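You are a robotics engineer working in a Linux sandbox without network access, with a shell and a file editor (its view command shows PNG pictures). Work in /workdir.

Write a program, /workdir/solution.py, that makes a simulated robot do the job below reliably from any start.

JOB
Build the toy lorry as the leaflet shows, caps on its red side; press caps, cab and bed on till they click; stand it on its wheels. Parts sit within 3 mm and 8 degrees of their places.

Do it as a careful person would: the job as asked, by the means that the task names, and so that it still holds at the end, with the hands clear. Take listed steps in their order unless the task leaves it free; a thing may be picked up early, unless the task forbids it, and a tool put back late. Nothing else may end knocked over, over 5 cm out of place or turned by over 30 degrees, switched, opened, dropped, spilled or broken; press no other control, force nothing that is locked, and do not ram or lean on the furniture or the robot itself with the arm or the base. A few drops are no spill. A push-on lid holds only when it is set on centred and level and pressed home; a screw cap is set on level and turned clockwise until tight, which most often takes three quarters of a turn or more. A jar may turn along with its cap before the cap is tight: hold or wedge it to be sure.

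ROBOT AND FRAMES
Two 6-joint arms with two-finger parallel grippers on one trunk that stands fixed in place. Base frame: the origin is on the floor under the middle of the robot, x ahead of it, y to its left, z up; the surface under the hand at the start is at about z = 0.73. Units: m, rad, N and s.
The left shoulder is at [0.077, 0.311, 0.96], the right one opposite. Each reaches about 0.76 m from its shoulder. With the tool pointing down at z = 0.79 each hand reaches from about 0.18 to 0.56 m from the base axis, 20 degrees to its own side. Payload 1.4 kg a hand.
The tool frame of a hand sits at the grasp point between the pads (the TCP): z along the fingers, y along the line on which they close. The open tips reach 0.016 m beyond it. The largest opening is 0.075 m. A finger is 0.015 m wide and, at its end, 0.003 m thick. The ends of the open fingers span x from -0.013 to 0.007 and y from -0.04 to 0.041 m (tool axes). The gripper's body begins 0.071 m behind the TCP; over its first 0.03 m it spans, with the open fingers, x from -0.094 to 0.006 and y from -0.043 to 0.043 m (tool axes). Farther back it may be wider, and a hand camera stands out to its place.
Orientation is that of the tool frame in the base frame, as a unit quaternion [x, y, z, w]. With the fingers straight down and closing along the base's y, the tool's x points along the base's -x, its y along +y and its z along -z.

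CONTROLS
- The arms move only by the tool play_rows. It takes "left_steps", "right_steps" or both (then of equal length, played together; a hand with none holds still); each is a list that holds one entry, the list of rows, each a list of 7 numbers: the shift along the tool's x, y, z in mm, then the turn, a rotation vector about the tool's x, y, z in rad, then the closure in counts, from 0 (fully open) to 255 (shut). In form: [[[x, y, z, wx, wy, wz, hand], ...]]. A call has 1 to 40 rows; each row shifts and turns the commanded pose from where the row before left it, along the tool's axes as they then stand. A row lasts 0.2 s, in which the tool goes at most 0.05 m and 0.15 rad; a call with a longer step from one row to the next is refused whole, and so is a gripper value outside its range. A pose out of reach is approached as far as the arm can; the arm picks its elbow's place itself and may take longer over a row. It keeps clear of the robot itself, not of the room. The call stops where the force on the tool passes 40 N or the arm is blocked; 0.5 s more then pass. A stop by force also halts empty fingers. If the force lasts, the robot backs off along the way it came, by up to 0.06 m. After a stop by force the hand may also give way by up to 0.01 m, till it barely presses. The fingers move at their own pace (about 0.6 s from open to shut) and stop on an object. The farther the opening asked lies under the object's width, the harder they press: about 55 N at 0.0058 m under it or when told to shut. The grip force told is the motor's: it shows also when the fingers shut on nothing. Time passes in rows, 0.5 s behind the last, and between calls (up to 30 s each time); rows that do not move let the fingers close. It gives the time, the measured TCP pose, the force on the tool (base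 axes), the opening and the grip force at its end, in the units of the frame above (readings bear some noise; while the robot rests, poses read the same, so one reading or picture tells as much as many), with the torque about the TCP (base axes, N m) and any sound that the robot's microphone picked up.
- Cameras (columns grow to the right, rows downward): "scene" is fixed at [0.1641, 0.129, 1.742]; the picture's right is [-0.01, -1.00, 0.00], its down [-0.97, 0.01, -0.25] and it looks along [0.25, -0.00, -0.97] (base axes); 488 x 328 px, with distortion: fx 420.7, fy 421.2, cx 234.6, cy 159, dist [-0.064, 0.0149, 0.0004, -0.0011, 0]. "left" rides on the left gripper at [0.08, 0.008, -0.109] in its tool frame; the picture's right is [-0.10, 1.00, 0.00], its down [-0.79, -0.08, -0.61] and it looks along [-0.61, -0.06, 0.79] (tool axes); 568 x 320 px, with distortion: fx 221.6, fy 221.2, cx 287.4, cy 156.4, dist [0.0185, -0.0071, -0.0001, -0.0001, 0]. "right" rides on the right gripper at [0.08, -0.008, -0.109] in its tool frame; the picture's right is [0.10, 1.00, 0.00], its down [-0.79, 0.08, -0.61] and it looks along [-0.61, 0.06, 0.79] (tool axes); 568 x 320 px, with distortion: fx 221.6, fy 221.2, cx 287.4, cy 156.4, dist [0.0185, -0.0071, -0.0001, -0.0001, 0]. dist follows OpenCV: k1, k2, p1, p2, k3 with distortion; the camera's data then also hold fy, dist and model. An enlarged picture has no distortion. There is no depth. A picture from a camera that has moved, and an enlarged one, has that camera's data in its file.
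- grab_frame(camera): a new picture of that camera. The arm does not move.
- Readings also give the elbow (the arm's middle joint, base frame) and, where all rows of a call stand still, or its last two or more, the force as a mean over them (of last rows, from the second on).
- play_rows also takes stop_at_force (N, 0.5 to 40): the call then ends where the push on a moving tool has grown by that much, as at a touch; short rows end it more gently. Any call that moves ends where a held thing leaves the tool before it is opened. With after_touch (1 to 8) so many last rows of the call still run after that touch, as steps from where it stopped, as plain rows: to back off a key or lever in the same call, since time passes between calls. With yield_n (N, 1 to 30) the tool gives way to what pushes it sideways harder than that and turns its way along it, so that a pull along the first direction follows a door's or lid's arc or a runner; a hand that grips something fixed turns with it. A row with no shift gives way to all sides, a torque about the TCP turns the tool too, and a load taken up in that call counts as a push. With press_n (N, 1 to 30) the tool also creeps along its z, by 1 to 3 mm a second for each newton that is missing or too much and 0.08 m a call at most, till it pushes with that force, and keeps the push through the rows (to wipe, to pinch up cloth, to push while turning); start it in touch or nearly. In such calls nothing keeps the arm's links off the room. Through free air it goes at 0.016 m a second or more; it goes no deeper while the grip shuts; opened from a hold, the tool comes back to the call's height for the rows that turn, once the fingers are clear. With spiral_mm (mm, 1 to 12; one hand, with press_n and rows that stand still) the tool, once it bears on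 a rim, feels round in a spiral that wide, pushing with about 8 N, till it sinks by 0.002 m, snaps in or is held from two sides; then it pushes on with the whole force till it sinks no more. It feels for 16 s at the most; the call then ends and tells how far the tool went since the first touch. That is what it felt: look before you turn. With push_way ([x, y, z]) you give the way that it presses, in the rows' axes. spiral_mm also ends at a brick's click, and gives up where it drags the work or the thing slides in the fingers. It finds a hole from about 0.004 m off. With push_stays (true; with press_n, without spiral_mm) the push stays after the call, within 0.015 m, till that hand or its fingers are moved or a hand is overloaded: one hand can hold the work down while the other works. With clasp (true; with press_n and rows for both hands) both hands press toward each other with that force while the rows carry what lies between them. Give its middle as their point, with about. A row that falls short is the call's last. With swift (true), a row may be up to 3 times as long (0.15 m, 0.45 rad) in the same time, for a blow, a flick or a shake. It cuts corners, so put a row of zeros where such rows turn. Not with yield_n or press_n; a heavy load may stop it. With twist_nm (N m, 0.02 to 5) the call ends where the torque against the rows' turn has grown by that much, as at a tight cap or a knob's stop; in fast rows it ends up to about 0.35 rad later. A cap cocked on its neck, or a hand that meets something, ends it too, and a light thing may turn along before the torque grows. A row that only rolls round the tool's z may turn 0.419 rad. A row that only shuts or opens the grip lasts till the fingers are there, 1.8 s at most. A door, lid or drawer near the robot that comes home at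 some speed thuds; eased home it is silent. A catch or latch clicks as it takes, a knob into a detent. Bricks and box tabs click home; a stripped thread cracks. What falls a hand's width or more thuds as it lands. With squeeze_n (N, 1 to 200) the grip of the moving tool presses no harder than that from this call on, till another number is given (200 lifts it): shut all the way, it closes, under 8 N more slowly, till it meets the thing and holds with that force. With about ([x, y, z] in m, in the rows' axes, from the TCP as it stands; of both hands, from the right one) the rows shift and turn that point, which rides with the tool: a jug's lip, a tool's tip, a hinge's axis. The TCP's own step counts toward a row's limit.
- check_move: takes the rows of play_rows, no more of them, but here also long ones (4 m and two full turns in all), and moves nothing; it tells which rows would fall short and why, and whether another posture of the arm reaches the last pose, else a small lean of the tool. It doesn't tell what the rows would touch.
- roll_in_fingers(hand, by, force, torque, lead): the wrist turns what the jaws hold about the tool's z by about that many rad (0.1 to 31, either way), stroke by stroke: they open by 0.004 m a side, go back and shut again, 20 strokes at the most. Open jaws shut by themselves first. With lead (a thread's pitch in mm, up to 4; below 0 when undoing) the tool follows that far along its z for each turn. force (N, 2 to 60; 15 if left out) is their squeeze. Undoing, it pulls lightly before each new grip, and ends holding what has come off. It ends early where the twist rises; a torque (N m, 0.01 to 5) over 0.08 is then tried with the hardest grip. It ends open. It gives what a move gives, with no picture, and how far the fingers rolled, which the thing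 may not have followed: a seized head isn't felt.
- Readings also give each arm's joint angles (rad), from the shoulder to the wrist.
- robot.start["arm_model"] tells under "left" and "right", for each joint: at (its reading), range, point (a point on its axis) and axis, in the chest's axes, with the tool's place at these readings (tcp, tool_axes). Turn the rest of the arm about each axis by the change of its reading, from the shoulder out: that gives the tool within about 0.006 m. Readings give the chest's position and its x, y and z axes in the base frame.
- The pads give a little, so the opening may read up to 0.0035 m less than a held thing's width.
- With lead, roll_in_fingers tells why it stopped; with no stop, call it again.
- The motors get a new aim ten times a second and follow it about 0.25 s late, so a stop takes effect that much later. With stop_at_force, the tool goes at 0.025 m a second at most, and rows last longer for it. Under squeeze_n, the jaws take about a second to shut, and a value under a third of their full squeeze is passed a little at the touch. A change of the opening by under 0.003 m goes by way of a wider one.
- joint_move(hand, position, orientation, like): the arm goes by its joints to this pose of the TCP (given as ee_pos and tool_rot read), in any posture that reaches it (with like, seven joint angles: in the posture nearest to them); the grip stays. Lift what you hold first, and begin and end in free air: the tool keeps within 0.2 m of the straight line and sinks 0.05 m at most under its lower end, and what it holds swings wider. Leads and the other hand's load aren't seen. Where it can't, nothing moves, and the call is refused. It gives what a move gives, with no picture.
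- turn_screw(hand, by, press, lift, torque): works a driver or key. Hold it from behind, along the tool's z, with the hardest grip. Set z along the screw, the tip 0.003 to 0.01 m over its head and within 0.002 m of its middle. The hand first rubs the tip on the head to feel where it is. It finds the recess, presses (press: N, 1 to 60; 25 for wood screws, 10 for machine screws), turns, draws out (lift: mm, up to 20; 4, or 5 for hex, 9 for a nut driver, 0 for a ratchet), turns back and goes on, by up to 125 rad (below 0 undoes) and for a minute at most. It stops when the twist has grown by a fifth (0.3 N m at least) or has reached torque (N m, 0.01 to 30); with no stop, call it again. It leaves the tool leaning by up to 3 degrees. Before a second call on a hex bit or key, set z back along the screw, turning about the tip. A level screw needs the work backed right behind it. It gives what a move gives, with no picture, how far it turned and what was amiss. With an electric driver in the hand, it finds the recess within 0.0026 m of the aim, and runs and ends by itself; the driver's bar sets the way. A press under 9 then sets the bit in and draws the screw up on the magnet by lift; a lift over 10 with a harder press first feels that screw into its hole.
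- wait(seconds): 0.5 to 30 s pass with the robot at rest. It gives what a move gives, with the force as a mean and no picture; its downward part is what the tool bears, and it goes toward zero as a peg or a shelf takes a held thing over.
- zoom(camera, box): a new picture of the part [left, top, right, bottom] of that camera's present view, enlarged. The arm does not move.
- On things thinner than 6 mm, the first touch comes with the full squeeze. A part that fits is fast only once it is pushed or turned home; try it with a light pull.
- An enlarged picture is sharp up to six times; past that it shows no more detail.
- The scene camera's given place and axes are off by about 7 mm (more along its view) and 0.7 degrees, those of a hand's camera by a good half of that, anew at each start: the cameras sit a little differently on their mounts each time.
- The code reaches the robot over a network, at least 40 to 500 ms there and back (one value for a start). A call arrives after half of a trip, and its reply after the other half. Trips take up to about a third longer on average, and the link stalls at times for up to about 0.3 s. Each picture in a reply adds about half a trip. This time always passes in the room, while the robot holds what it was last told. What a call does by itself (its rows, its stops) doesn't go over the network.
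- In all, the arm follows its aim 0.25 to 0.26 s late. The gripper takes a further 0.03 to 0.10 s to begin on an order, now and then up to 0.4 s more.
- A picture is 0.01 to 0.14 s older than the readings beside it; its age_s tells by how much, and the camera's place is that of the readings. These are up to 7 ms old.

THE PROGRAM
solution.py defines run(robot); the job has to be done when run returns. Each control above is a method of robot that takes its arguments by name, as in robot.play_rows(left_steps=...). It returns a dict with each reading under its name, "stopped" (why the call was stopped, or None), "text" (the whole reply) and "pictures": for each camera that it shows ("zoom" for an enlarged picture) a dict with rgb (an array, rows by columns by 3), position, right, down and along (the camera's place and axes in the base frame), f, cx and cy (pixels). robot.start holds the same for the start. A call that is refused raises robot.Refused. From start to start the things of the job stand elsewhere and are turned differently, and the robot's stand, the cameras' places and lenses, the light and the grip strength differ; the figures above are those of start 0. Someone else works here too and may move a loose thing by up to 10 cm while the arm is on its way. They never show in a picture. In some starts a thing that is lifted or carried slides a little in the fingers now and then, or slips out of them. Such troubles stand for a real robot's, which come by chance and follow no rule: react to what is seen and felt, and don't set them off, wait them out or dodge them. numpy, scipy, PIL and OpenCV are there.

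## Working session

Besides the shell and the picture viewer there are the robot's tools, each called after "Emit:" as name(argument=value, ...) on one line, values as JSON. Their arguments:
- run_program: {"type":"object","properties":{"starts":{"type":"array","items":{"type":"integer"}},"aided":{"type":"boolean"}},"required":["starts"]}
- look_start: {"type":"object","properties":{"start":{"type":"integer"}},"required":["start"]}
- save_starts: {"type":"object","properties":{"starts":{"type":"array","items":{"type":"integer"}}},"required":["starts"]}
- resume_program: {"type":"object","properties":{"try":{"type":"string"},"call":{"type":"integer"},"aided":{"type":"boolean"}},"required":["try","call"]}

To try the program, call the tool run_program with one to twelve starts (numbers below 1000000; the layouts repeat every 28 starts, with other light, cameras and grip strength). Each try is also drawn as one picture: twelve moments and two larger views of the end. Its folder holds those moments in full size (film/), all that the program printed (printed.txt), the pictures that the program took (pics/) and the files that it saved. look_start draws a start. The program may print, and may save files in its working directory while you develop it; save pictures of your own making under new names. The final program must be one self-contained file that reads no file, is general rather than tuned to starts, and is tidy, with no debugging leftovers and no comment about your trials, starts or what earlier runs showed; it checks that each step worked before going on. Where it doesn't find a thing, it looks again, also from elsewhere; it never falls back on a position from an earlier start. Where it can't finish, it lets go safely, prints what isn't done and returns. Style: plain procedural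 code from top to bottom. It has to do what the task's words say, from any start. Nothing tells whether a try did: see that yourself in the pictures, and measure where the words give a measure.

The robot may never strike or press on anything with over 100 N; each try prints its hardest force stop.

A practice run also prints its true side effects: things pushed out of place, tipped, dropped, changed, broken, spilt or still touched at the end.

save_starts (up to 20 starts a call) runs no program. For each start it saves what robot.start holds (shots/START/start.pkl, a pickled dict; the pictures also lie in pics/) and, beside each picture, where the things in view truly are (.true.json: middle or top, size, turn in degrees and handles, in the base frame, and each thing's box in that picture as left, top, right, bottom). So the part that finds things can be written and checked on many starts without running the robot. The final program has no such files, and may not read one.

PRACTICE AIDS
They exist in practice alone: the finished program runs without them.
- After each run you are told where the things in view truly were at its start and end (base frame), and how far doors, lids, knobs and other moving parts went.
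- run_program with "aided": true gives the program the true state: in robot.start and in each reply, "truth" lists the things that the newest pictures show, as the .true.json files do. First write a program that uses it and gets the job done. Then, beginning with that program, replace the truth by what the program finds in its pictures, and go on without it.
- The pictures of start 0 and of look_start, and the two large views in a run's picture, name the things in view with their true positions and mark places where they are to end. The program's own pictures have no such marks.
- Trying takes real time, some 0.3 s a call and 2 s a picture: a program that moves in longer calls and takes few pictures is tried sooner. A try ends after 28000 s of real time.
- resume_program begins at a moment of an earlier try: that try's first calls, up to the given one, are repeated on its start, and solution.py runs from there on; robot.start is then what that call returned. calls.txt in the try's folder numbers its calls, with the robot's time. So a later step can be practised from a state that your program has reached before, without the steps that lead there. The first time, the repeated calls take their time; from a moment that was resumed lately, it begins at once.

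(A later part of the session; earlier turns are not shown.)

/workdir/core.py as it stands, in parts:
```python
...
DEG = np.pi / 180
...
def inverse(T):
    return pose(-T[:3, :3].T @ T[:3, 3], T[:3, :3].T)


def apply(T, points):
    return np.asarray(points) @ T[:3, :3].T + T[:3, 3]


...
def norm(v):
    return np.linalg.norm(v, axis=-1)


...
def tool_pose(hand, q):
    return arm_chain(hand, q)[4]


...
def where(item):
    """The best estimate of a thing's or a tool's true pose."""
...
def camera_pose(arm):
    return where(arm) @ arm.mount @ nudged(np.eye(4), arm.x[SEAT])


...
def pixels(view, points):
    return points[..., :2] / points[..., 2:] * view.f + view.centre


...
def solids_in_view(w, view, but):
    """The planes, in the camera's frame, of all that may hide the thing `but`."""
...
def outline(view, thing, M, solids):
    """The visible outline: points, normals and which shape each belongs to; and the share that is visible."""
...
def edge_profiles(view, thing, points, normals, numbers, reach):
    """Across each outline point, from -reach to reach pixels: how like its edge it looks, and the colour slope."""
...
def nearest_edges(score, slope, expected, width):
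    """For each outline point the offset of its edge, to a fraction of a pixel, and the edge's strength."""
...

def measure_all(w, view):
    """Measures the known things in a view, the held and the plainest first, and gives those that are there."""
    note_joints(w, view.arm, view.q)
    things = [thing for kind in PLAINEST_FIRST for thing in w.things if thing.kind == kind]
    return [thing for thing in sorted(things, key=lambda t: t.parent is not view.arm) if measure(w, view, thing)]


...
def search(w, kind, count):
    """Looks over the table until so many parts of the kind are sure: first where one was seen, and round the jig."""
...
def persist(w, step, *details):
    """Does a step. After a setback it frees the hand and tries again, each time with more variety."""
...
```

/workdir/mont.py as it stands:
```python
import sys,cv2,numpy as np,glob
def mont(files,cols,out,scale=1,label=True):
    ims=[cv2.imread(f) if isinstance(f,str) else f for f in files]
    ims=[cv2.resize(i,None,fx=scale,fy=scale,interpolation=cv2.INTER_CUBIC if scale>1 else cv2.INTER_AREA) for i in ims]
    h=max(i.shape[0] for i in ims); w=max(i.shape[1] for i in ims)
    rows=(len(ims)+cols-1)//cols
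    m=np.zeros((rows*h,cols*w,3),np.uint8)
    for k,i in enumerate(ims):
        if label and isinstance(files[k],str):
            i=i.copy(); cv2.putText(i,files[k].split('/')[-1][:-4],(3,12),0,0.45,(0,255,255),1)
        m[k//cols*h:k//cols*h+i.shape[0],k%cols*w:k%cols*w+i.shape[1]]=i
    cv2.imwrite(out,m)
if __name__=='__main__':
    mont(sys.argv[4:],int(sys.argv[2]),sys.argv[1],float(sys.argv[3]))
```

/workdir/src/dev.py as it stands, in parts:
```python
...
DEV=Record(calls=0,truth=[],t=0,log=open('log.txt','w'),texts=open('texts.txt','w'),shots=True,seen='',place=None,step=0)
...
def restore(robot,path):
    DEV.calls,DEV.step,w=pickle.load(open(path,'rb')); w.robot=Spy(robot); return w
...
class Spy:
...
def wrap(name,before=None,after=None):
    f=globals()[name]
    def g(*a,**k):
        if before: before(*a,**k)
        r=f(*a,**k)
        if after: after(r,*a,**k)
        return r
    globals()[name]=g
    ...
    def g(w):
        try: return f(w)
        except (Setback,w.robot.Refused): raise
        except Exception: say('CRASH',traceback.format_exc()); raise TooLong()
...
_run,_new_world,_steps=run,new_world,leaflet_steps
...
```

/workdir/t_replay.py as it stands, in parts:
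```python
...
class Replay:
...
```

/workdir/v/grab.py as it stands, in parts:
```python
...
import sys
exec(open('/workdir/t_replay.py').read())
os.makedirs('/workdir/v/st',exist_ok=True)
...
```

Emit:
run_program(starts=[1,5,6,11,12,13,37], aided=true)

```text
start 1: the program ran to its end; ended at 1057 s after 885 calls; force stops 0; side effects: none; picture: runs/026_start1/film.png
truly, at the start (base frame, m): lorry chassis middle [0.284, -0.062, 0.742], turned -48.0 degrees; steel axle middle [0.45, 0.165, 0.799], turned -90.0 degrees; toy wheel middle [0.323, 0.34, 0.737], turned 83.0 degrees; short spacer middle [0.338, 0.277, 0.737], turned 94.0 degrees; toy wheel middle [0.267, 0.232, 0.737], turned 114.0 degrees; short spacer middle [0.417, 0.281, 0.737], turned 154.0 degrees; steel axle middle [0.45, 0.055, 0.799], turned -90.0 degrees; toy wheel middle [0.394, 0.112, 0.737], turned 17.0 degrees; short spacer middle [0.175, 0.348, 0.737], turned -147.0 degrees; toy wheel middle [0.487, 0.466, 0.737], turned 55.0 degrees; red cap middle [0.28, 0.162, 0.737], turned 40.0 degrees; red cap middle [0.361, -0.299, 0.737], turned -85.0 degrees; lorry cab middle [0.465, -0.188, 0.755], turned -94.0 degrees; load bed middle [0.227, -0.318, 0.744], turned -22.0 degrees
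truly, at the end (base frame, m): lorry chassis middle [0.313, -0.028, 0.758], turned 119.0 degrees; steel axle middle [0.286, 0.02, 0.755], turned -61.0 degrees; toy wheel middle [0.378, -0.055, 0.756], turned 119.0 degrees; short spacer middle [0.365, -0.062, 0.755], turned 119.0 degrees; toy wheel middle [0.247, -0.002, 0.756], turned 119.0 degrees; short spacer middle [0.26, 0.005, 0.755], turned 119.0 degrees; steel axle middle [0.339, -0.076, 0.755], turned -61.0 degrees; toy wheel middle [0.301, -0.098, 0.756], turned -61.0 degrees; short spacer middle [0.312, 0.034, 0.755], turned -61.0 degrees; toy wheel middle [0.324, 0.041, 0.756], turned 119.0 degrees; short spacer middle [0.313, -0.091, 0.755], turned -61.0 degrees; red cap middle [0.39, -0.048, 0.755], turned 119.0 degrees; lorry cab middle [0.287, 0.018, 0.789], turned 119.0 degrees; load bed middle [0.329, -0.057, 0.778], turned 119.0 degrees
Setback: the spacer does not show under the fingers.
Setback: the spacer does not show under the fingers.
Setback: the spacer does not show under the fingers.
Setback: the spacer does not show under the fingers.
Setback: the spacer does not show under the fingers.
Setback: the spacer does not show under the fingers.
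The lorry is built and stands on its wheels.

start 5: the program ran to its end; ended at 912 s after 693 calls; force stops 0; side effects: none; picture: runs/026_start5/film.png
truly, at the start (base frame, m): lorry chassis middle [0.372, 0.005, 0.742], turned 65.0 degrees; steel axle middle [0.5, 0.015, 0.799], turned -90.0 degrees; toy wheel middle [0.435, 0.399, 0.737], turned 13.0 degrees; short spacer middle [0.416, -0.113, 0.737], turned 157.0 degrees; toy wheel middle [0.54, 0.239, 0.737], turned 167.0 degrees; short spacer middle [0.423, -0.214, 0.737], turned 119.0 degrees; steel axle middle [0.5, -0.095, 0.799], turned -90.0 degrees; toy wheel middle [0.449, 0.297, 0.737], turned 172.0 degrees; toy wheel middle [0.365, 0.231, 0.737], turned 24.0 degrees; short spacer middle [0.575, 0.012, 0.737], turned -98.0 degrees; red cap middle [0.407, -0.294, 0.737], turned -151.0 degrees; red cap middle [0.501, -0.199, 0.737], turned -24.0 degrees; lorry cab middle [0.338, -0.211, 0.755], turned -152.0 degrees; load bed middle [0.412, -0.359, 0.744], turned 176.0 degrees
truly, at the end (base frame, m): lorry chassis middle [0.346, 0.118, 0.758], turned -148.0 degrees; steel axle middle [0.299, 0.09, 0.755], turned -148.0 degrees; toy wheel middle [0.276, 0.127, 0.756], turned -148.0 degrees; short spacer middle [0.408, 0.122, 0.755], turned -150.0 degrees; toy wheel middle [0.416, 0.11, 0.756], turned 32.0 degrees; short spacer middle [0.377, 0.173, 0.755], turned 32.0 degrees; steel axle middle [0.393, 0.147, 0.755], turned -148.0 degrees; toy wheel middle [0.37, 0.185, 0.756], turned 32.0 degrees; toy wheel middle [0.322, 0.053, 0.756], turned -148.0 degrees; short spacer middle [0.315, 0.065, 0.755], turned -148.0 degrees; red cap middle [0.268, 0.139, 0.755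], turned -148.0 degrees; red cap middle [0.362, 0.197, 0.755], turned -148.0 degrees; lorry cab middle [0.301, 0.09, 0.789], turned -148.0 degrees; load bed middle [0.374, 0.136, 0.778], turned 32.0 degrees
Setback: the chassis is not where it stood.
The lorry is built and stands on its wheels.

start 6: the program ran to its end; ended at 795 s after 616 calls; force stops 0; side effects: none; picture: runs/026_start6/film.png
truly, at the start (base frame, m): lorry chassis middle [0.393, 0.073, 0.742], turned 66.0 degrees; steel axle middle [0.5, 0.065, 0.799], turned -90.0 degrees; toy wheel middle [0.393, 0.368, 0.737], turned 92.0 degrees; short spacer middle [0.419, -0.072, 0.737], turned -29.0 degrees; toy wheel middle [0.302, 0.295, 0.737], turned 48.0 degrees; steel axle middle [0.5, -0.045, 0.799], turned -90.0 degrees; toy wheel middle [0.288, 0.083, 0.737], turned -176.0 degrees; short spacer middle [0.28, -0.027, 0.737], turned -140.0 degrees; toy wheel middle [0.53, 0.278, 0.737], turned -2.0 degrees; short spacer middle [0.397, 0.2, 0.737], turned 19.0 degrees; red cap middle [0.407, -0.363, 0.737], turned -89.0 degrees; red cap middle [0.378, -0.056, 0.737], turned -92.0 degrees; lorry cab middle [0.288, -0.321, 0.755], turned 169.0 degrees; load bed middle [0.318, -0.116, 0.744], turned 83.0 degrees; leaflet middle [0.738, 0.125, 0.863], turned -92.0 degrees
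truly, at the end (base frame, m): lorry chassis middle [0.351, 0.074, 0.758], turned 89.0 degrees; steel axle middle [0.351, 0.129, 0.755], turned -90.0 degrees; toy wheel middle [0.395, 0.129, 0.756], turned 90.0 degrees; short spacer middle [0.321, 0.02, 0.755], turned -91.0 degrees; toy wheel middle [0.394, 0.019, 0.756], turned 89.0 degrees; short spacer middle [0.381, 0.129, 0.755], turned 90.0 degrees; steel axle middle [0.35, 0.019, 0.755], turned -91.0 degrees; toy wheel middle [0.306, 0.02, 0.756], turned -91.0 degrees; short spacer middle [0.38, 0.019, 0.755], turned -91.0 degrees; toy wheel middle [0.307, 0.129, 0.756], turned -90.0 degrees; short spacer middle [0.321, 0.129, 0.755], turned -90.0 degrees; red cap middle [0.409, 0.129, 0.755], turned -90.0 degrees; red cap middle [0.409, 0.019, 0.755], turned -91.0 degrees; lorry cab middle [0.352, 0.127, 0.789], turned 89.0 degrees; load bed middle [0.351, 0.041, 0.778], turned 90.0 degrees
The lorry is built and stands on its wheels.

start 11: the program ran to its end; ended at 655 s after 563 calls; force stops 0; side effects: none; picture: runs/026_start11/film.png
truly, at the start (base frame, m): lorry chassis middle [0.375, 0.002, 0.742], turned 58.0 degrees; steel axle middle [0.555, 0.081, 0.799], turned -45.0 degrees; toy wheel middle [0.511, -0.23, 0.737], turned -128.0 degrees; short spacer middle [0.548, 0.162, 0.737], turned 88.0 degrees; toy wheel middle [0.213, 0.19, 0.737], turned -145.0 degrees; steel axle middle [0.633, 0.004, 0.799], turned -45.0 degrees; toy wheel middle [0.406, -0.121, 0.737], turned -105.0 degrees; short spacer middle [0.456, 0.124, 0.737], turned 170.0 degrees; toy wheel middle [0.337, 0.134, 0.737], turned 64.0 degrees; short spacer middle [0.369, 0.333, 0.737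], turned 176.0 degrees; red cap middle [0.697, -0.33, 0.737], turned 163.0 degrees; red cap middle [0.629, -0.099, 0.737], turned -18.0 degrees; lorry cab middle [0.508, -0.025, 0.755], turned -22.0 degrees; load bed middle [0.775, -0.241, 0.744], turned 60.0 degrees
truly, at the end (base frame, m): lorry chassis middle [0.483, -0.088, 0.758], turned 30.0 degrees; steel axle middle [0.53, -0.06, 0.755], turned -150.0 degrees; toy wheel middle [0.457, -0.154, 0.756], turned -150.0 degrees; short spacer middle [0.421, -0.09, 0.755], turned 30.0 degrees; toy wheel middle [0.552, -0.098, 0.756], turned -150.0 degrees; short spacer middle [0.545, -0.086, 0.755], turned -150.0 degrees; steel axle middle [0.435, -0.116, 0.755], turned -150.0 degrees; toy wheel middle [0.414, -0.078, 0.756], turned -150.0 degrees; short spacer middle [0.515, -0.035, 0.755], turned 30.0 degrees; toy wheel middle [0.508, -0.022, 0.756], turned 30.0 degrees; short spacer middle [0.45, -0.142, 0.755], turned 30.0 degrees; red cap middle [0.559, -0.111, 0.755], turned 30.0 degrees; red cap middle [0.464, -0.167, 0.755], turned -150.0 degrees; lorry cab middle [0.529, -0.062, 0.789], turned 31.0 degrees; load bed middle [0.454, -0.105, 0.778], turned -150.0 degrees; small enamel tin middle [0.389, 0.658, 0.766], turned -45.0 degrees
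The lorry is built and stands on its wheels.

start 12: the program ran to its end; ended at 698 s after 632 calls; force stops 0; side effects: none; picture: runs/026_start12/film.png
truly, at the start (base frame, m): lorry chassis middle [0.301, 0.064, 0.742], turned 97.0 degrees; steel axle middle [0.5, 0.015, 0.799], turned -90.0 degrees; toy wheel middle [0.304, 0.256, 0.737], turned -126.0 degrees; short spacer middle [0.22, 0.229, 0.737], turned -77.0 degrees; toy wheel middle [0.305, 0.376, 0.737], turned -90.0 degrees; short spacer middle [0.371, 0.02, 0.737], turned -146.0 degrees; steel axle middle [0.5, -0.095, 0.799], turned -90.0 degrees; toy wheel middle [0.432, 0.251, 0.737], turned -26.0 degrees; short spacer middle [0.411, -0.032, 0.737], turned 56.0 degrees; toy wheel middle [0.449, 0.364, 0.737], turned -117.0 degrees; short spacer middle [0.541, 0.159, 0.737], turned -2.0 degrees; red cap middle [0.296, -0.152, 0.737], turned -92.0 degrees; red cap middle [0.396, -0.415, 0.737], turned -31.0 degrees; lorry cab middle [0.556, -0.304, 0.755], turned -41.0 degrees; load bed middle [0.353, -0.276, 0.744], turned 18.0 degrees; leaflet middle [0.674, 0.001, 0.863], turned -94.0 degrees
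truly, at the end (base frame, m): lorry chassis middle [0.33, -0.003, 0.758], turned 89.0 degrees; steel axle middle [0.33, 0.052, 0.755], turned -91.0 degrees; toy wheel middle [0.287, 0.053, 0.756], turned -91.0 degrees; short spacer middle [0.36, 0.051, 0.755], turned 86.0 degrees; toy wheel middle [0.374, 0.051, 0.756], turned -91.0 degrees; short spacer middle [0.301, 0.053, 0.755], turned -91.0 degrees; steel axle middle [0.328, -0.058, 0.755], turned -92.0 degrees; toy wheel middle [0.284, -0.057, 0.756], turned -91.0 degrees; short spacer middle [0.298, -0.057, 0.755], turned 89.0 degrees; toy wheel middle [0.371, -0.059, 0.756], turned -87.0 degrees; short spacer middle [0.357, -0.059, 0.755], turned -92.0 degrees; red cap middle [0.386, -0.059, 0.755], turned -92.0 degrees; lorry cab middle [0.331, 0.05, 0.789], turned 88.0 degrees; load bed middle [0.329, -0.036, 0.778], turned 89.0 degrees
Setback: the chassis is not where it was.
Setback: the chassis does not go on.
Setback: the chassis has slipped out of the fingers.
The lorry is built and stands on its wheels.

start 13: the program ran to its end; ended at 589 s after 498 calls; force stops 0; side effects: none; picture: runs/026_start13/film.png
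truly, at the start (base frame, m): lorry chassis middle [0.492, 0.143, 0.742], turned -132.0 degrees; steel axle middle [0.45, -0.035, 0.799], turned -90.0 degrees; toy wheel middle [0.37, 0.238, 0.737], turned -11.0 degrees; short spacer middle [0.623, 0.23, 0.737], turned 90.0 degrees; toy wheel middle [0.304, -0.035, 0.737], turned -104.0 degrees; short spacer middle [0.318, 0.339, 0.737], turned -167.0 degrees; steel axle middle [0.45, -0.145, 0.799], turned -90.0 degrees; toy wheel middle [0.201, 0.007, 0.737], turned -176.0 degrees; short spacer middle [0.285, -0.099, 0.737], turned -148.0 degrees; toy wheel middle [0.361, 0.124, 0.737], turned -132.0 degrees; short spacer middle [0.411, 0.018, 0.737], turned -177.0 degrees; red cap middle [0.367, -0.349, 0.737], turned 73.0 degrees; red cap middle [0.359, -0.13, 0.737], turned 50.0 degrees; lorry cab middle [0.304, -0.233, 0.755], turned -62.0 degrees; load bed middle [0.51, -0.361, 0.744], turned 151.0 degrees; leaflet middle [0.693, -0.036, 0.863], turned -94.0 degrees
truly, at the end (base frame, m): lorry chassis middle [0.329, 0.048, 0.758], turned -120.0 degrees; steel axle middle [0.303, 0.0, 0.755], turned 60.0 degrees; toy wheel middle [0.319, 0.117, 0.756], turned 60.0 degrees; short spacer middle [0.382, -0.115, 0.736], turned -41.0 degrees; toy wheel middle [0.395, 0.074, 0.756], turned 60.0 degrees; short spacer middle [0.277, 0.015, 0.755], turned -120.0 degrees; steel axle middle [0.357, 0.095, 0.755], turned 60.0 degrees; toy wheel middle [0.265, 0.022, 0.756], turned 60.0 degrees; short spacer middle [0.383, 0.081, 0.755], turned -120.0 degrees; toy wheel middle [0.34, -0.022, 0.756], turned 61.0 degrees; short spacer middle [0.328, -0.015, 0.755], turned -120.0 degrees; red cap middle [0.306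, 0.124, 0.755], turned -120.0 degrees; lorry cab middle [0.303, 0.002, 0.789], turned -120.0 degrees; load bed middle [0.346, 0.076, 0.778], turned -120.0 degrees
The lorry is built and stands on its wheels.

start 37: the program ran to its end; ended at 590 s after 492 calls; force stops 0; side effects: none; picture: runs/026_start37/film.png
truly, at the start (base frame, m): lorry chassis middle [0.369, 0.006, 0.742], turned -139.0 degrees; steel axle middle [0.5, 0.115, 0.799], turned -90.0 degrees; toy wheel middle [0.322, 0.164, 0.737], turned -168.0 degrees; short spacer middle [0.566, 0.411, 0.737], turned -126.0 degrees; toy wheel middle [0.59, 0.214, 0.737], turned -35.0 degrees; short spacer middle [0.473, -0.071, 0.737], turned -164.0 degrees; steel axle middle [0.5, 0.005, 0.799], turned -90.0 degrees; toy wheel middle [0.357, 0.289, 0.737], turned 17.0 degrees; short spacer middle [0.4, 0.221, 0.737], turned 69.0 degrees; toy wheel middle [0.423, 0.165, 0.737], turned -23.0 degrees; short spacer middle [0.596, 0.029, 0.737], turned 88.0 degrees; red cap middle [0.327, -0.334, 0.737], turned 72.0 degrees; red cap middle [0.23, -0.188, 0.737], turned -122.0 degrees; lorry cab middle [0.321, -0.245, 0.755], turned 29.0 degrees; load bed middle [0.562, -0.126, 0.744], turned 15.0 degrees
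truly, at the end (base frame, m): lorry chassis middle [0.343, 0.006, 0.758], turned 89.0 degrees; steel axle middle [0.343, 0.061, 0.755], turned -91.0 degrees; toy wheel middle [0.386, -0.049, 0.756], turned 90.0 degrees; short spacer middle [0.373, 0.06, 0.755], turned -91.0 degrees; toy wheel middle [0.299, 0.061, 0.756], turned -91.0 degrees; short spacer middle [0.312, -0.049, 0.755], turned -96.0 degrees; steel axle middle [0.342, -0.049, 0.755], turned -90.0 degrees; toy wheel middle [0.387, 0.06, 0.756], turned -91.0 degrees; short spacer middle [0.313, 0.061, 0.755], turned 89.0 degrees; toy wheel middle [0.298, -0.049, 0.756], turned -90.0 degrees; short spacer middle [0.372, -0.049, 0.755], turned 90.0 degrees; red cap middle [0.401, 0.06, 0.755], turned 89.0 degrees; red cap middle [0.4, -0.049, 0.755], turned -90.0 degrees; lorry cab middle [0.343, 0.059, 0.789], turned 89.0 degrees; load bed middle [0.342, -0.027, 0.778], turned 90.0 degrees
The lorry is built and stands on its wheels.
```

```bash
cd /workdir; ls runs/026_start13 | grep -v -E '^(o|w)[0-9]'; grep -E "STEP|SETBACK|SLID|NUDGED|SEARCHED|STOPPED|look_for" runs/026_start13/log.txt | cut -c1-200
```

```text
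calls.txt
film
film.png
log.txt
moves.txt
pics
printed.txt
solution.py
texts.txt
   3     3 STEP 0 g cpu 0
  36    37 STEP 1 bring_near cpu 11
  36    37 STEP 2 fit_on_axle wheel 0 0.0 cpu 17
  51    73 SLID wheel [-2.2  0.1  0.3 -0.1 -0.2  0.2] 0.98/4.1 -> 0.98/0.6
  68    91  look_for wheel True [ 0.1 -0.  -0. ] whe+0.95/1.1 axl+0.92/0.5
  68    91 STEP 3 fit_on_axle wheel 1 0.0 cpu 25
  81   106 SLID wheel [-2.4  0.   0.5  0.4 -0.3  1.5] 0.97/4.5 -> 0.97/1.6
 101   127  look_for wheel True [ 0.1  0.  -0. ] whe+0.95/0.9 axl+0.85/0.2
 101   127 STEP 4 fit_on_axle spacer 0 0.014 cpu 32
 130   158  look_for spacer True [-0.2  0.1 14. ] whe+0.95/0.7 axl+0.94/0.2 spa+1.00/1.1
 130   158 STEP 5 fit_on_axle spacer 1 0.014 cpu 37
 145   172 SLID spacer [-0.5 -0.1 -2.6 -0.2  2.1  0.1] 1.00/3.2 -> 1.00/1.2
 161   191  look_for spacer True [-0.   0.2 14. ] whe+0.92/0.6 axl+0.80/0.3 spa+1.00/0.9
 161   191 STEP 6 fit_chassis 0.028 cpu 42
 193   233  look_for chassis True [ 0.  -8.8 68. ] whe+0.94/1.3 jig+1.00/1.4 whe+0.96/0.7 cha+0.85/1.5 axl+1.00/0.2 spa+1.00/0.5
 193   233 STEP 7 fit_on_axle spacer 0 0.07200000000000001 cpu 47
 209   251 SLID spacer [ 0.   0.1 -2.4 -0.1  0.6  0.1] 1.00/3.2 -> 0.96/0.7
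 237   292  look_for spacer True [ 0.3 -0.3 72.1] cha+0.95/1.6 spa+1.00/0.9 spa+0.67/2.2
 237   292 STEP 8 fit_on_axle spacer 1 0.07200000000000001 cpu 52
 252   307 SLID spacer [ 4.   0.1 -3.5 -0.1  0.7  0.1] 0.43/2.1 -> 0.98/1.4
 279   334  look_for spacer True [ 0.2  0.1 71.9] cha+0.99/0.9 axl+0.75/0.4 spa+1.00/1.1
 279   334 STEP 9 fit_on_axle wheel 0 0.08600000000000001 cpu 58
 314   377  look_for wheel True [-0.1 -0.  85.9] whe+0.83/2.1 cap+1.00/0.6
 314   377 STEP 10 fit_on_axle wheel 1 0.08600000000000001 cpu 64
 349   415  look_for wheel True [ 0.2 -0.2 86. ] whe+0.96/2.3 cha+0.94/1.5
 349   415 STEP 11 fit_on_axle cap 0 0.1015 cpu 69
 368   435 NUDGED wheel [ 0.5 -0.4 -0.8 -1.4 -1.1  0.6] 1.00/5.0 -> 1.00/3.9
 381   448 STEP 12 fit_on_axle cap 1 0.1015 cpu 73
 409   475 STEP 13 stand_lorry cpu 78
 424   500 NUDGED wheel [-0.2  0.4 -1.5 -0.   0.1  0.2] 0.99/4.3 -> 0.99/4.3
 436   518  look_for chassis True [324.3  48.6  15.7] jig+1.00/0.6 cha+0.98/1.8 whe+0.97/0.6 spa+0.88/0.3 spa-0.20/0.2 whe+0.99/1.2 spa+0.82/0.9 spa+0.83/0.5 whe+1.00/1.4 cap+1.00/0.5
 436   518 STEP 14 fit_on_deck cab cpu 85
 467   553 STEP 15 fit_on_deck bed cpu 89
 497   583 STEP 16 clear_hands cpu 91
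```

```bash
cd /workdir && awk '$1>=193 && $1<=279' runs/026_start13/log.txt | cut -c1-170; ls runs/026_start13 | grep -E '^o02[0-8]' | tr '\n' ' '
```

```text
 193   233  look_for chassis True [ 0.  -8.8 68. ] whe+0.94/1.3 jig+1.00/1.4 whe+0.96/0.7 cha+0.85/1.5 axl+1.00/0.2 spa+1.00/0.5
 193   233 STEP 7 fit_on_axle spacer 0 0.07200000000000001 cpu 47
 193   233 MOVE cost 4.1 ('spacer', 'axle') cpu 1
 193   233 PICK spacer left [617.6 231.4 730. ] up [ 0. -0.  1.] dir 0 gripcost 0.0 w11
 196   241  at lean 40 q [-10.  50.  82.  10. -13. -19.] | spa+1.00/1.0
 197   241  check True tool z 69 | spa+0.96/0.8
 199   243  check True tool z 33 | spa+0.76/1.3
 201   245  check True tool z 25 | spa+0.72/0.9
 205   248  settled 4 [-1.9  0.3 -0. ]
 206   248  check True tool z 18 | spa+0.84/1.4
 206   248  settled 0 [-1.7  0.7  0.9]
 209   251 SLID spacer [ 0.   0.1 -2.4 -0.1  0.6  0.1] 1.00/3.2 -> 0.96/0.7
 209   251  held 10.3 [ 0.2  0.1 -4. ] [-0.1  0.9  0.1] (0.96, 0.74, 0.49)
 209   251 PUT spacer on axle
 211   255  at lean 40 q [-49.  47.  60.  31.   0.  -2.] | bed+0.91/0.5 cha+1.00/1.2 axl+0.88/0.6 cap+1.00/1.4 spa+1.00/0.3
 214   257  in h62 miss [ 0.7  0.6 -1.3]  err[-2.5  3.1  1.3] tilt1/0 | bed+0.96/1.2 cha+1.00/1.1 axl+0.90/0.7 spa+1.00/0.5
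 218   260  in h45 miss [ 1.9 -0.3  2.6]  err[-2.6  4.   1.4] tilt0/0 | bed+0.99/0.8 cha+1.00/0.8 axl+0.94/0.6 spa+0.74/0.2
 220   262  settled 2 [ 0.  -0.7  1.3]
 221   263  height 32.5 of 40.0 side [ 0.4 -3.1] F [0.  0.8 0.2]
 222   264  height 20.4 of 40.0 side [-0.3  0.5] F [-0.3  0.4  0.5]
 224   266  push 0 F [-1.   1.1 -0.5] at [-0.7  0.9 79.9]
 237   292  look_for spacer True [ 0.3 -0.3 72.1] cha+0.95/1.6 spa+1.00/0.9 spa+0.67/2.2
 237   292 STEP 8 fit_on_axle spacer 1 0.07200000000000001 cpu 52
 237   292 MOVE cost 1.5 ('spacer', 'axle') cpu 1
 237   292 PICK spacer left [312.4 342.1 730. ] up [ 0. -0.  1.] dir 0 gripcost 0.0 w11
 240   298  at lean 20 q [  9.   5. 146.   9.  -3. -19.] | whe+1.00/1.9 spa+1.00/1.0
 241   298  check True tool z 66 | spa+1.00/1.2
 243   300  check True tool z 35 | spa+1.00/1.0
 245   302  check True tool z 25 | spa+1.00/1.2
 248   304  settled 3 [ 0.   0.7 -0.1]
 249   304  check True tool z 20 | spa+1.00/1.2
 249   304  settled 0 [0.  1.4 0.2]
 252   307 SLID spacer [ 4.   0.1 -3.5 -0.1  0.7  0.1] 0.43/2.1 -> 0.98/1.4
 252   307  held 9.799999999999999 [ 2.5  0.1 -3.4] [-0.1  0.6  0.1] (0.98, 1.38, 0.49)
 252   307 PUT spacer on axle
 254   311  at lean 20 q [-40.  48.  51.  59.   5.   5.] | whe+1.00/0.8 cab+0.58/0.3 jig+1.00/0.5 bed+0.97/0.7 cha+0.82/0.7 axl-0.56/0.3 cap+1.00/0.6 cap+1.00/0.7 spa+1.0
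 257   313  in h62 miss [2.2 1.  6.2]  err[-0.2  1.3 -0.2] tilt2/0 | whe+0.98/1.3 cha+0.96/1.8 axl+0.94/0.9 axl+0.69/0.6 spa+1.00/0.2 spa-0.20/2.3
 261   316  in h45 miss [-0.2 -0.2 -1.5]  err[-0.8  1.3 -0.5] tilt3/0 | whe+0.89/1.0 cha+0.93/0.4 axl+0.67/0.5 spa+1.00/0.2 spa-0.24/4.3
 265   320  settled 4 [ 0.2  0.3 -1.5]
 266   321  height 38.9 of 40.0 side [ 6.  -4.5] F [2.  0.1 7.7]
 266   321  height 38.9 of 40.0 side [ 6.  -4.5] F [2.  0.1 7.7]
 270   324  in h45 miss [-0.9 -1.1  0.1]  err[-0.   0.2 -0.1] tilt3/0 | whe+0.95/1.2 cha+0.93/1.5 axl+0.72/0.8 spa+1.00/0.1 spa-0.50/7.3
 272   326  settled 2 [ 0.1  0.8 -1.4]
 273   327  height 31.3 of 40.0 side [ 0.1 -1.5] F [-0.1 -0.6  0.9]
 274   328  height 20.3 of 40.0 side [-0.6  0.3] F [-2.2  1.6  0.1]
 276   330  push 0 F [-0.7  0.8 -0.5] at [-1.6 -0.2 85.8]
 279   334  look_for spacer True [ 0.2  0.1 71.9] cha+0.99/0.9 axl+0.75/0.4 spa+1.00/1.1
 279   334 STEP 9 fit_on_axle wheel 0 0.08600000000000001 cpu 58
 279   334 MOVE cost 4.2 ('wheel', 'axle') cpu 1
 279   334 PICK wheel left [363.9 240.5 730. ] up [ 0. -0.  1.] dir 0 gripcost 0.0 w52
o0201.jpg o0206.jpg o0209.jpg o0211.jpg o0212.jpg o0214.jpg o0216.jpg o0218.jpg o0227.jpg o0231.jpg o0233.jpg o0237.jpg o0240.jpg o0241.jpg o0243.jpg o0245.jpg o0249.jpg o0252.jpg o0254.jpg o0255.jpg o0257.jpg o0259.jpg o0261.jpg o0268.jpg o0270.jpg o0279.jpg o0282.jpg o0283.jpg o0285.jpg o0287.jpg o0289.jpg 
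```

```bash
cd /workdir && python3 mont.py v/m.png 3 0.8 runs/026_start13/o02{06,09,12,14,18,27,31,37,52}.jpg
```

```text
(no output)
```

View /workdir/v/m.png

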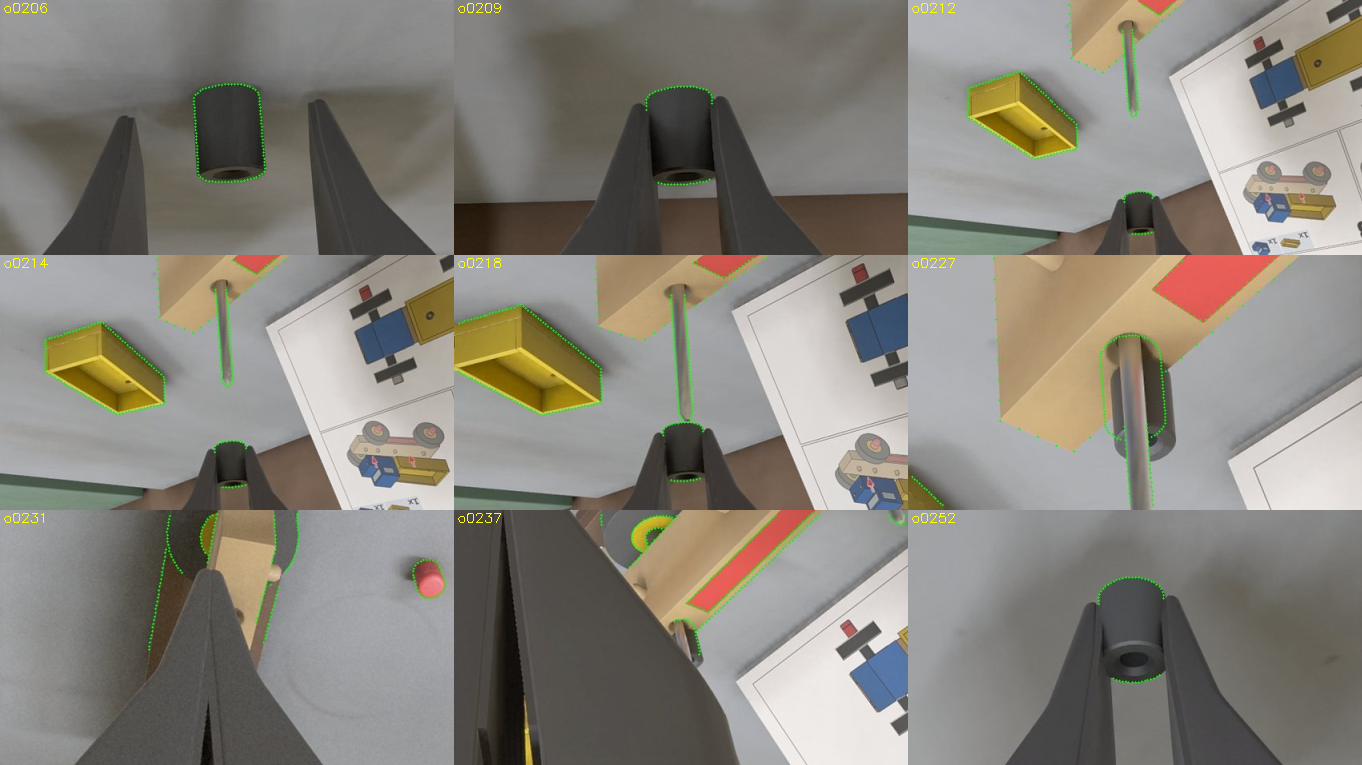

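```bash
cd /workdir && cat > t_err.py <<'E'
import re,glob,sys,numpy as np,collections
rows=collections.defaultdict(list)
for f in [f for r in sys.argv[1:] for f in sorted(glob.glob('/workdir/runs/%s_*/log.txt'%r))]:
    slid='';kind=None;n=0
    L=open(f).read().splitlines()
    for i,l in enumerate(L):
        if ' PICK ' in l: slid='';kind=l.split()[3];n=0
        if ' SLID ' in l: slid+=l[l.index('['):l.index(']')+1][:16]+l[l.index(']')+1:]
        if ' at lean' in l: lean=l.split()[4]
        if ' in h' in l and 'err' in l:
            n+=1
            if n==2:
                e=np.array(re.search(r'err\[(.*?)\]',l)[1].split(),float)
                rows[kind].append((np.hypot(*e[:2]),f.split('/')[3],l.split()[0],lean,e,slid))
for k,r in rows.items():
    a=np.array([x[0] for x in r]); s=np.array([bool(x[5]) for x in r])
    print(k,len(a),'rms %.2f'%np.sqrt((a**2).mean()),'no slide: n %d rms %.2f'%((~s).sum(),np.sqrt((a[~s]**2).mean())),'slid: n %d rms %.2f'%(s.sum(),np.sqrt((a[s]**2).mean()) if s.any() else 0))
    for x in sorted(r,key=lambda x:-x[0])[:7]:
        if x[0]>1.9: print('   %.1f'%x[0],*x[1:])
E
python3 t_err.py 022 025 026; grep -h "SLID spacer\|SLID cap" runs/02[256]_*/log.txt | cut -c12-120 | head -50
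```

```text
wheel 80 rms 82.71 no slide: n 69 rms 84.06 slid: n 11 rms 73.71
   244.8 022_start11 739 39 [211.4 123.4   1.2] 
   244.5 022_start11 604 20 [208.7 127.3   0.6] [-2.9 -0.  -0.5  0.97/5.5 -> 0.96/1.0
   244.4 022_start11 896 30 [2.119e+02 1.218e+02 2.000e-01] 
   244.0 022_start11 663 39 [208.4 127.    0.3] 
   243.9 022_start11 782 39 [210.7 122.9   1.5] 
   243.6 022_start11 702 30 [208.4 126.1   1. ] 
   243.4 022_start11 821 40 [210.3 122.6   1.7] 
spacer 67 rms 1.33 no slide: n 58 rms 1.20 slid: n 9 rms 1.99
   4.8 026_start13 218 40 [-2.6  4.   1.4] [ 0.   0.1 -2.4  1.00/3.2 -> 0.96/0.7
   2.8 026_start6 348 21 [-0.   2.8  1.1] 
   2.8 025_start8 346 46 [ 2.6 -0.9 -0.5] 
   2.6 026_start11 242 45 [ 2.5 -0.8 -1.1] 
   2.5 022_start2 239 20 [-2.5 -0.4  1.5] 
   2.3 022_start5 430 29 [ 2.1  1.  -3.9] 
   2.1 022_start1 322 29 [-1.5  1.4  0.4] 
chassis 20 rms 5.49 no slide: n 18 rms 5.65 slid: n 2 rms 3.70
   22.4 026_start12 218 90 [ -0.7 -22.4  -0.4] 
   6.3 022_start6 345 90 [ 1.1  6.2 -0.4] 
   5.1 022_start6 267 90 [-0.1  5.1  0.3] [ 3.2  0.   1.1  0.81/3.9 -> 0.86/0.9
   2.8 025_start8 269 90 [ 2.1 -1.8 -0.6] 
   2.6 026_start11 211 90 [ 2.3  1.3 -0.4] 
   2.1 026_start5 241 90 [1.9 0.8 0.5] 
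cap 28 rms 1.51 no slide: n 28 rms 1.51 slid: n 0 rms 0.00
   2.7 026_start11 376 44 [2.1 1.7 2.6] 
   2.5 022_start6 582 20 [-1.5 -2.   1.2] 
   2.5 026_start6 481 30 [-1.7 -1.8  1.3] 
   2.3 022_start6 614 29 [-0.5 -2.2  0.9] 
   2.1 022_start3 488 20 [-1.9  0.8  1.7] 
cab 11 rms 0.80 no slide: n 11 rms 0.80 slid: n 0 rms 0.00
bed 12 rms 0.73 no slide: n 11 rms 0.64 slid: n 1 rms 1.40
SLID spacer [-1.1 -0.1 -1.8  0.1  0.6 -0.2] 1.00/4.1 -> 1.00/0.7
SLID spacer [-0.5  0.1 -3.2 -0.2 -0.5  0.1] 1.00/4.5 -> 1.00/0.9
SLID spacer [-0.6  0.  -2.5  0.   0.9 -0.1] 1.00/4.6 -> 1.00/0.8
SLID spacer [ 0.4 -0.9 -3.  -0.5  2.9  0. ] 0.78/3.7 -> 0.77/2.4
SLID spacer [-0.7 -0.1 -1.7 -0.1  1.4 -0.1] 1.00/4.0 -> 1.00/0.9
SLID spacer [ 2.1 -0.9 -3.3  1.  -0.1 -0.2] 0.88/3.3 -> 0.81/2.2
SLID spacer [ 0.2  0.2 -3.2 -0.1  1.2  0.1] 1.00/4.0 -> 1.00/1.0
SLID spacer [-0.5 -0.1 -2.6 -0.2  2.1  0.1] 1.00/3.2 -> 1.00/1.2
SLID spacer [ 0.   0.1 -2.4 -0.1  0.6  0.1] 1.00/3.2 -> 0.96/0.7
SLID spacer [ 4.   0.1 -3.5 -0.1  0.7  0.1] 0.43/2.1 -> 0.98/1.4
SLID spacer [-0.4  0.  -2.8 -0.1  1.3  0.1] 1.00/4.6 -> 0.98/0.9
```

```bash
cd /workdir && cat > t_err.py <<'E'
import re,glob,sys,numpy as np,collections
from core import *
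rows=collections.defaultdict(list)
for f in [f for r in sys.argv[1:] for f in sorted(glob.glob('/workdir/runs/%s_*/log.txt'%r))]:
    slid='';kind=None;n=0
    for l in open(f).read().splitlines():
        if ' PICK ' in l: slid='';kind,hand=l.split()[3:5];n=0
        if ' SLID ' in l: slid+=l[l.index('['):l.index(']')+1][:16]+l[l.index(']')+1:]
        if ' at lean' in l:
            lean=l.split()[4]; q=np.array(re.search(r'q \[(.*?)\]',l)[1].split(),float)*DEG
            s=(tool_pose(hand,q)[:3,:3]@[-0.55,0,0.84])[:2]; s/=norm(s)
        if ' in h' in l and 'err' in l:
            n+=1
            e=np.array(re.search(r'err\[(.*?)\]',l)[1].split(),float)
            if n==2 and norm(e)<30: rows[kind].append((np.hypot(*e[:2]),f.split('/')[3],l.split()[0],lean,np.round([e[:2]@s,e[1]*s[0]-e[0]*s[1],e[2]],1),slid))
for k,r in rows.items():
    a=np.array([x[4] for x in r if x[0]<7])
    print(k,len(a),'along/across/up mean',a.mean(0).round(2),'sd',a.std(0).round(2))
    for x in sorted(r,key=lambda x:-x[0])[:5]:
        if x[0]>2.2: print('   %.1f'%x[0],*x[1:])
E
python3 t_err.py 022 025 026
cat > v/a.py <<'E'
import sys
exec(open('/workdir/t_replay.py').read())
ROWS=[]
def hook(r,w,view):
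    for t in r:
        if t.kind in('spacer','cap') and (t.parent is view.arm or t.parent is w.table) and view.f>700:
            M=inverse(camera_pose(view.arm))@where(t); d=norm(M[:3,3])
            if d>0.17: continue
            p,n,k,sh=outline(view,t,M,solids_in_view(w,view,t))
            sc,sl=edge_profiles(view,t,p,n,k,5); off,st=nearest_edges(sc,sl,np.zeros(len(p)),2)
            ax=pixels(view,apply(M,[(0,0,0),(0,0,.014)])); ax=(ax[1]-ax[0])/norm(ax[1]-ax[0]); c=n@ax
            mm=off*d/view.f*1000; g=lambda m:np.median(mm[m&(st>.3)]) if (m&(st>.3)).sum()>3 else np.nan
            side=n@[ax[1],-ax[0]]
            ROWS.append((t.kind,t.parent.kind,np.arccos(-where(view.arm)[2,2])/DEG,g(c>.8)+g(c<-.8),g(side>.95)+g(side<-.95),sh))
wrap('measure_all',after=hook)
run=sys.argv[1]; d='/workdir/runs/'+run; fs=sorted(glob.glob(d+'/w*.pkl'))
w=restore(Replay(d,9999),fs[3])
try:
    for st in _steps()[DEV.step:13]: persist(w,*st[1:])
except (Stop,TooLong): pass
import warnings; warnings.simplefilter('ignore'); np.set_printoptions(precision=2)
for kind in('spacer','cap'):
    for par in('table','arm'):
        a=np.array([r[2:] for r in ROWS if r[:2]==(kind,par)])
        if len(a): print(run,kind,par,len(a),'lean/height/width/share',np.nanmean(a,0),np.nanstd(a,0))
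E
export OMP_NUM_THREADS=1; (python3 v/a.py 026_start13; python3 v/a.py 026_start6 ) & (python3 v/a.py 026_start11;  python3 v/a.py 026_start37); wait
```

```text
wheel 69 along/across/up mean [ 0.5   0.31 -0.77] sd [0.76 0.86 1.35]
   6.4 022_start5 465 40 [ 1.1  6.3 -0.1] 
   2.9 026_start11 60 45 [ 2.9  0.7 -1.8] 
spacer 67 along/across/up mean [-0.38  0.16  0.07] sd [1.19 0.45 0.8 ]
   4.8 026_start13 218 40 [-4.7  0.8  1.4] [ 0.   0.1 -2.4  1.00/3.2 -> 0.96/0.7
   2.8 026_start6 348 21 [-2.8  0.1  1.1] 
   2.8 025_start8 346 46 [ 2.7  0.6 -0.5] 
   2.6 026_start11 242 45 [ 2.6  0.6 -1.1] 
   2.5 022_start2 239 20 [-2.5  0.3  1.5] 
chassis 19 along/across/up mean [0.14 1.09 0.12] sd [1.27 1.56 0.38]
   22.4 026_start12 218 90 [ 12.3 -18.7  -0.4] 
   6.3 022_start6 345 90 [-1.5  6.1 -0.4] 
   5.1 022_start6 267 90 [-2.1  4.6  0.3] [ 3.2  0.   1.1  0.81/3.9 -> 0.86/0.9
   2.8 025_start8 269 90 [ 2.7  0.7 -0.6] 
   2.6 026_start11 211 90 [ 2.5 -0.8 -0.4] 
cap 28 along/across/up mean [-0.99 -0.17  0.95] sd [1.02 0.48 0.77]
   2.7 026_start11 376 44 [2.7 0.4 2.6] 
   2.5 022_start6 582 20 [-2.2 -1.1  1.2] 
   2.5 026_start6 481 30 [-2.5 -0.2  1.3] 
   2.3 022_start6 614 29 [-1.8 -1.3  0.9] 
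cab 11 along/across/up mean [-0.48  0.02  0.25] sd [0.45 0.45 0.43]
bed 12 along/across/up mean [ 0.12 -0.12 -0.13] sd [0.49 0.52 0.46]
026_start13 spacer table 12 lean/height/width/share [25.03  0.25  0.43  1.  ] [8.67 0.11 0.03 0.  ]
026_start13 spacer arm 7 lean/height/width/share [23.23  0.08   nan  0.46] [6.91 0.06  nan 0.03]
026_start13 cap table 6 lean/height/width/share [19.87  0.19  0.16  1.  ] [0.29 0.07 0.1  0.  ]
026_start13 cap arm 10 lean/height/width/share [20.14  0.11   nan  0.5 ] [0.36 0.06  nan 0.01]
026_start11 spacer table 10 lean/height/width/share [40.6   0.26  0.52  1.  ] [6.97 0.09 0.03 0.  ]
026_start11 spacer arm 8 lean/height/width/share [33.31  0.12  0.5   0.49] [6.65 0.09 0.   0.03]
026_start11 cap table 7 lean/height/width/share [42.12  0.19  0.33  1.  ] [2.51 0.16 0.07 0.  ]
026_start11 cap arm 9 lean/height/width/share [41.64  0.27  0.36  0.46] [2.35 0.16 0.02 0.06]
026_start37 spacer table 12 lean/height/width/share [27.31  0.26  0.39  1.  ] [8.36 0.09 0.12 0.  ]
026_start37 spacer arm 5 lean/height/width/share [25.78  0.17  0.47  0.51] [7.66 0.06 0.05 0.07]
026_start37 cap table 6 lean/height/width/share [34.9   0.22  0.25  1.  ] [5.21 0.12 0.04 0.  ]
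026_start37 cap arm 7 lean/height/width/share [33.44  0.19  0.09  0.53] [5.09 0.09 0.07 0.1 ]
026_start6 spacer table 12 lean/height/width/share [22.54  0.34  0.46  1.  ] [4.3  0.07 0.09 0.  ]
026_start6 spacer arm 9 lean/height/width/share [21.6   0.14   nan  0.37] [2.92 0.12  nan 0.04]
026_start6 cap table 7 lean/height/width/share [25.82  0.01  0.09  0.9 ] [5.02 0.16 0.12 0.24]
026_start6 cap arm 15 lean/height/width/share [26.33 -0.06   nan  0.52] [4.57 0.08  nan 0.01]
```

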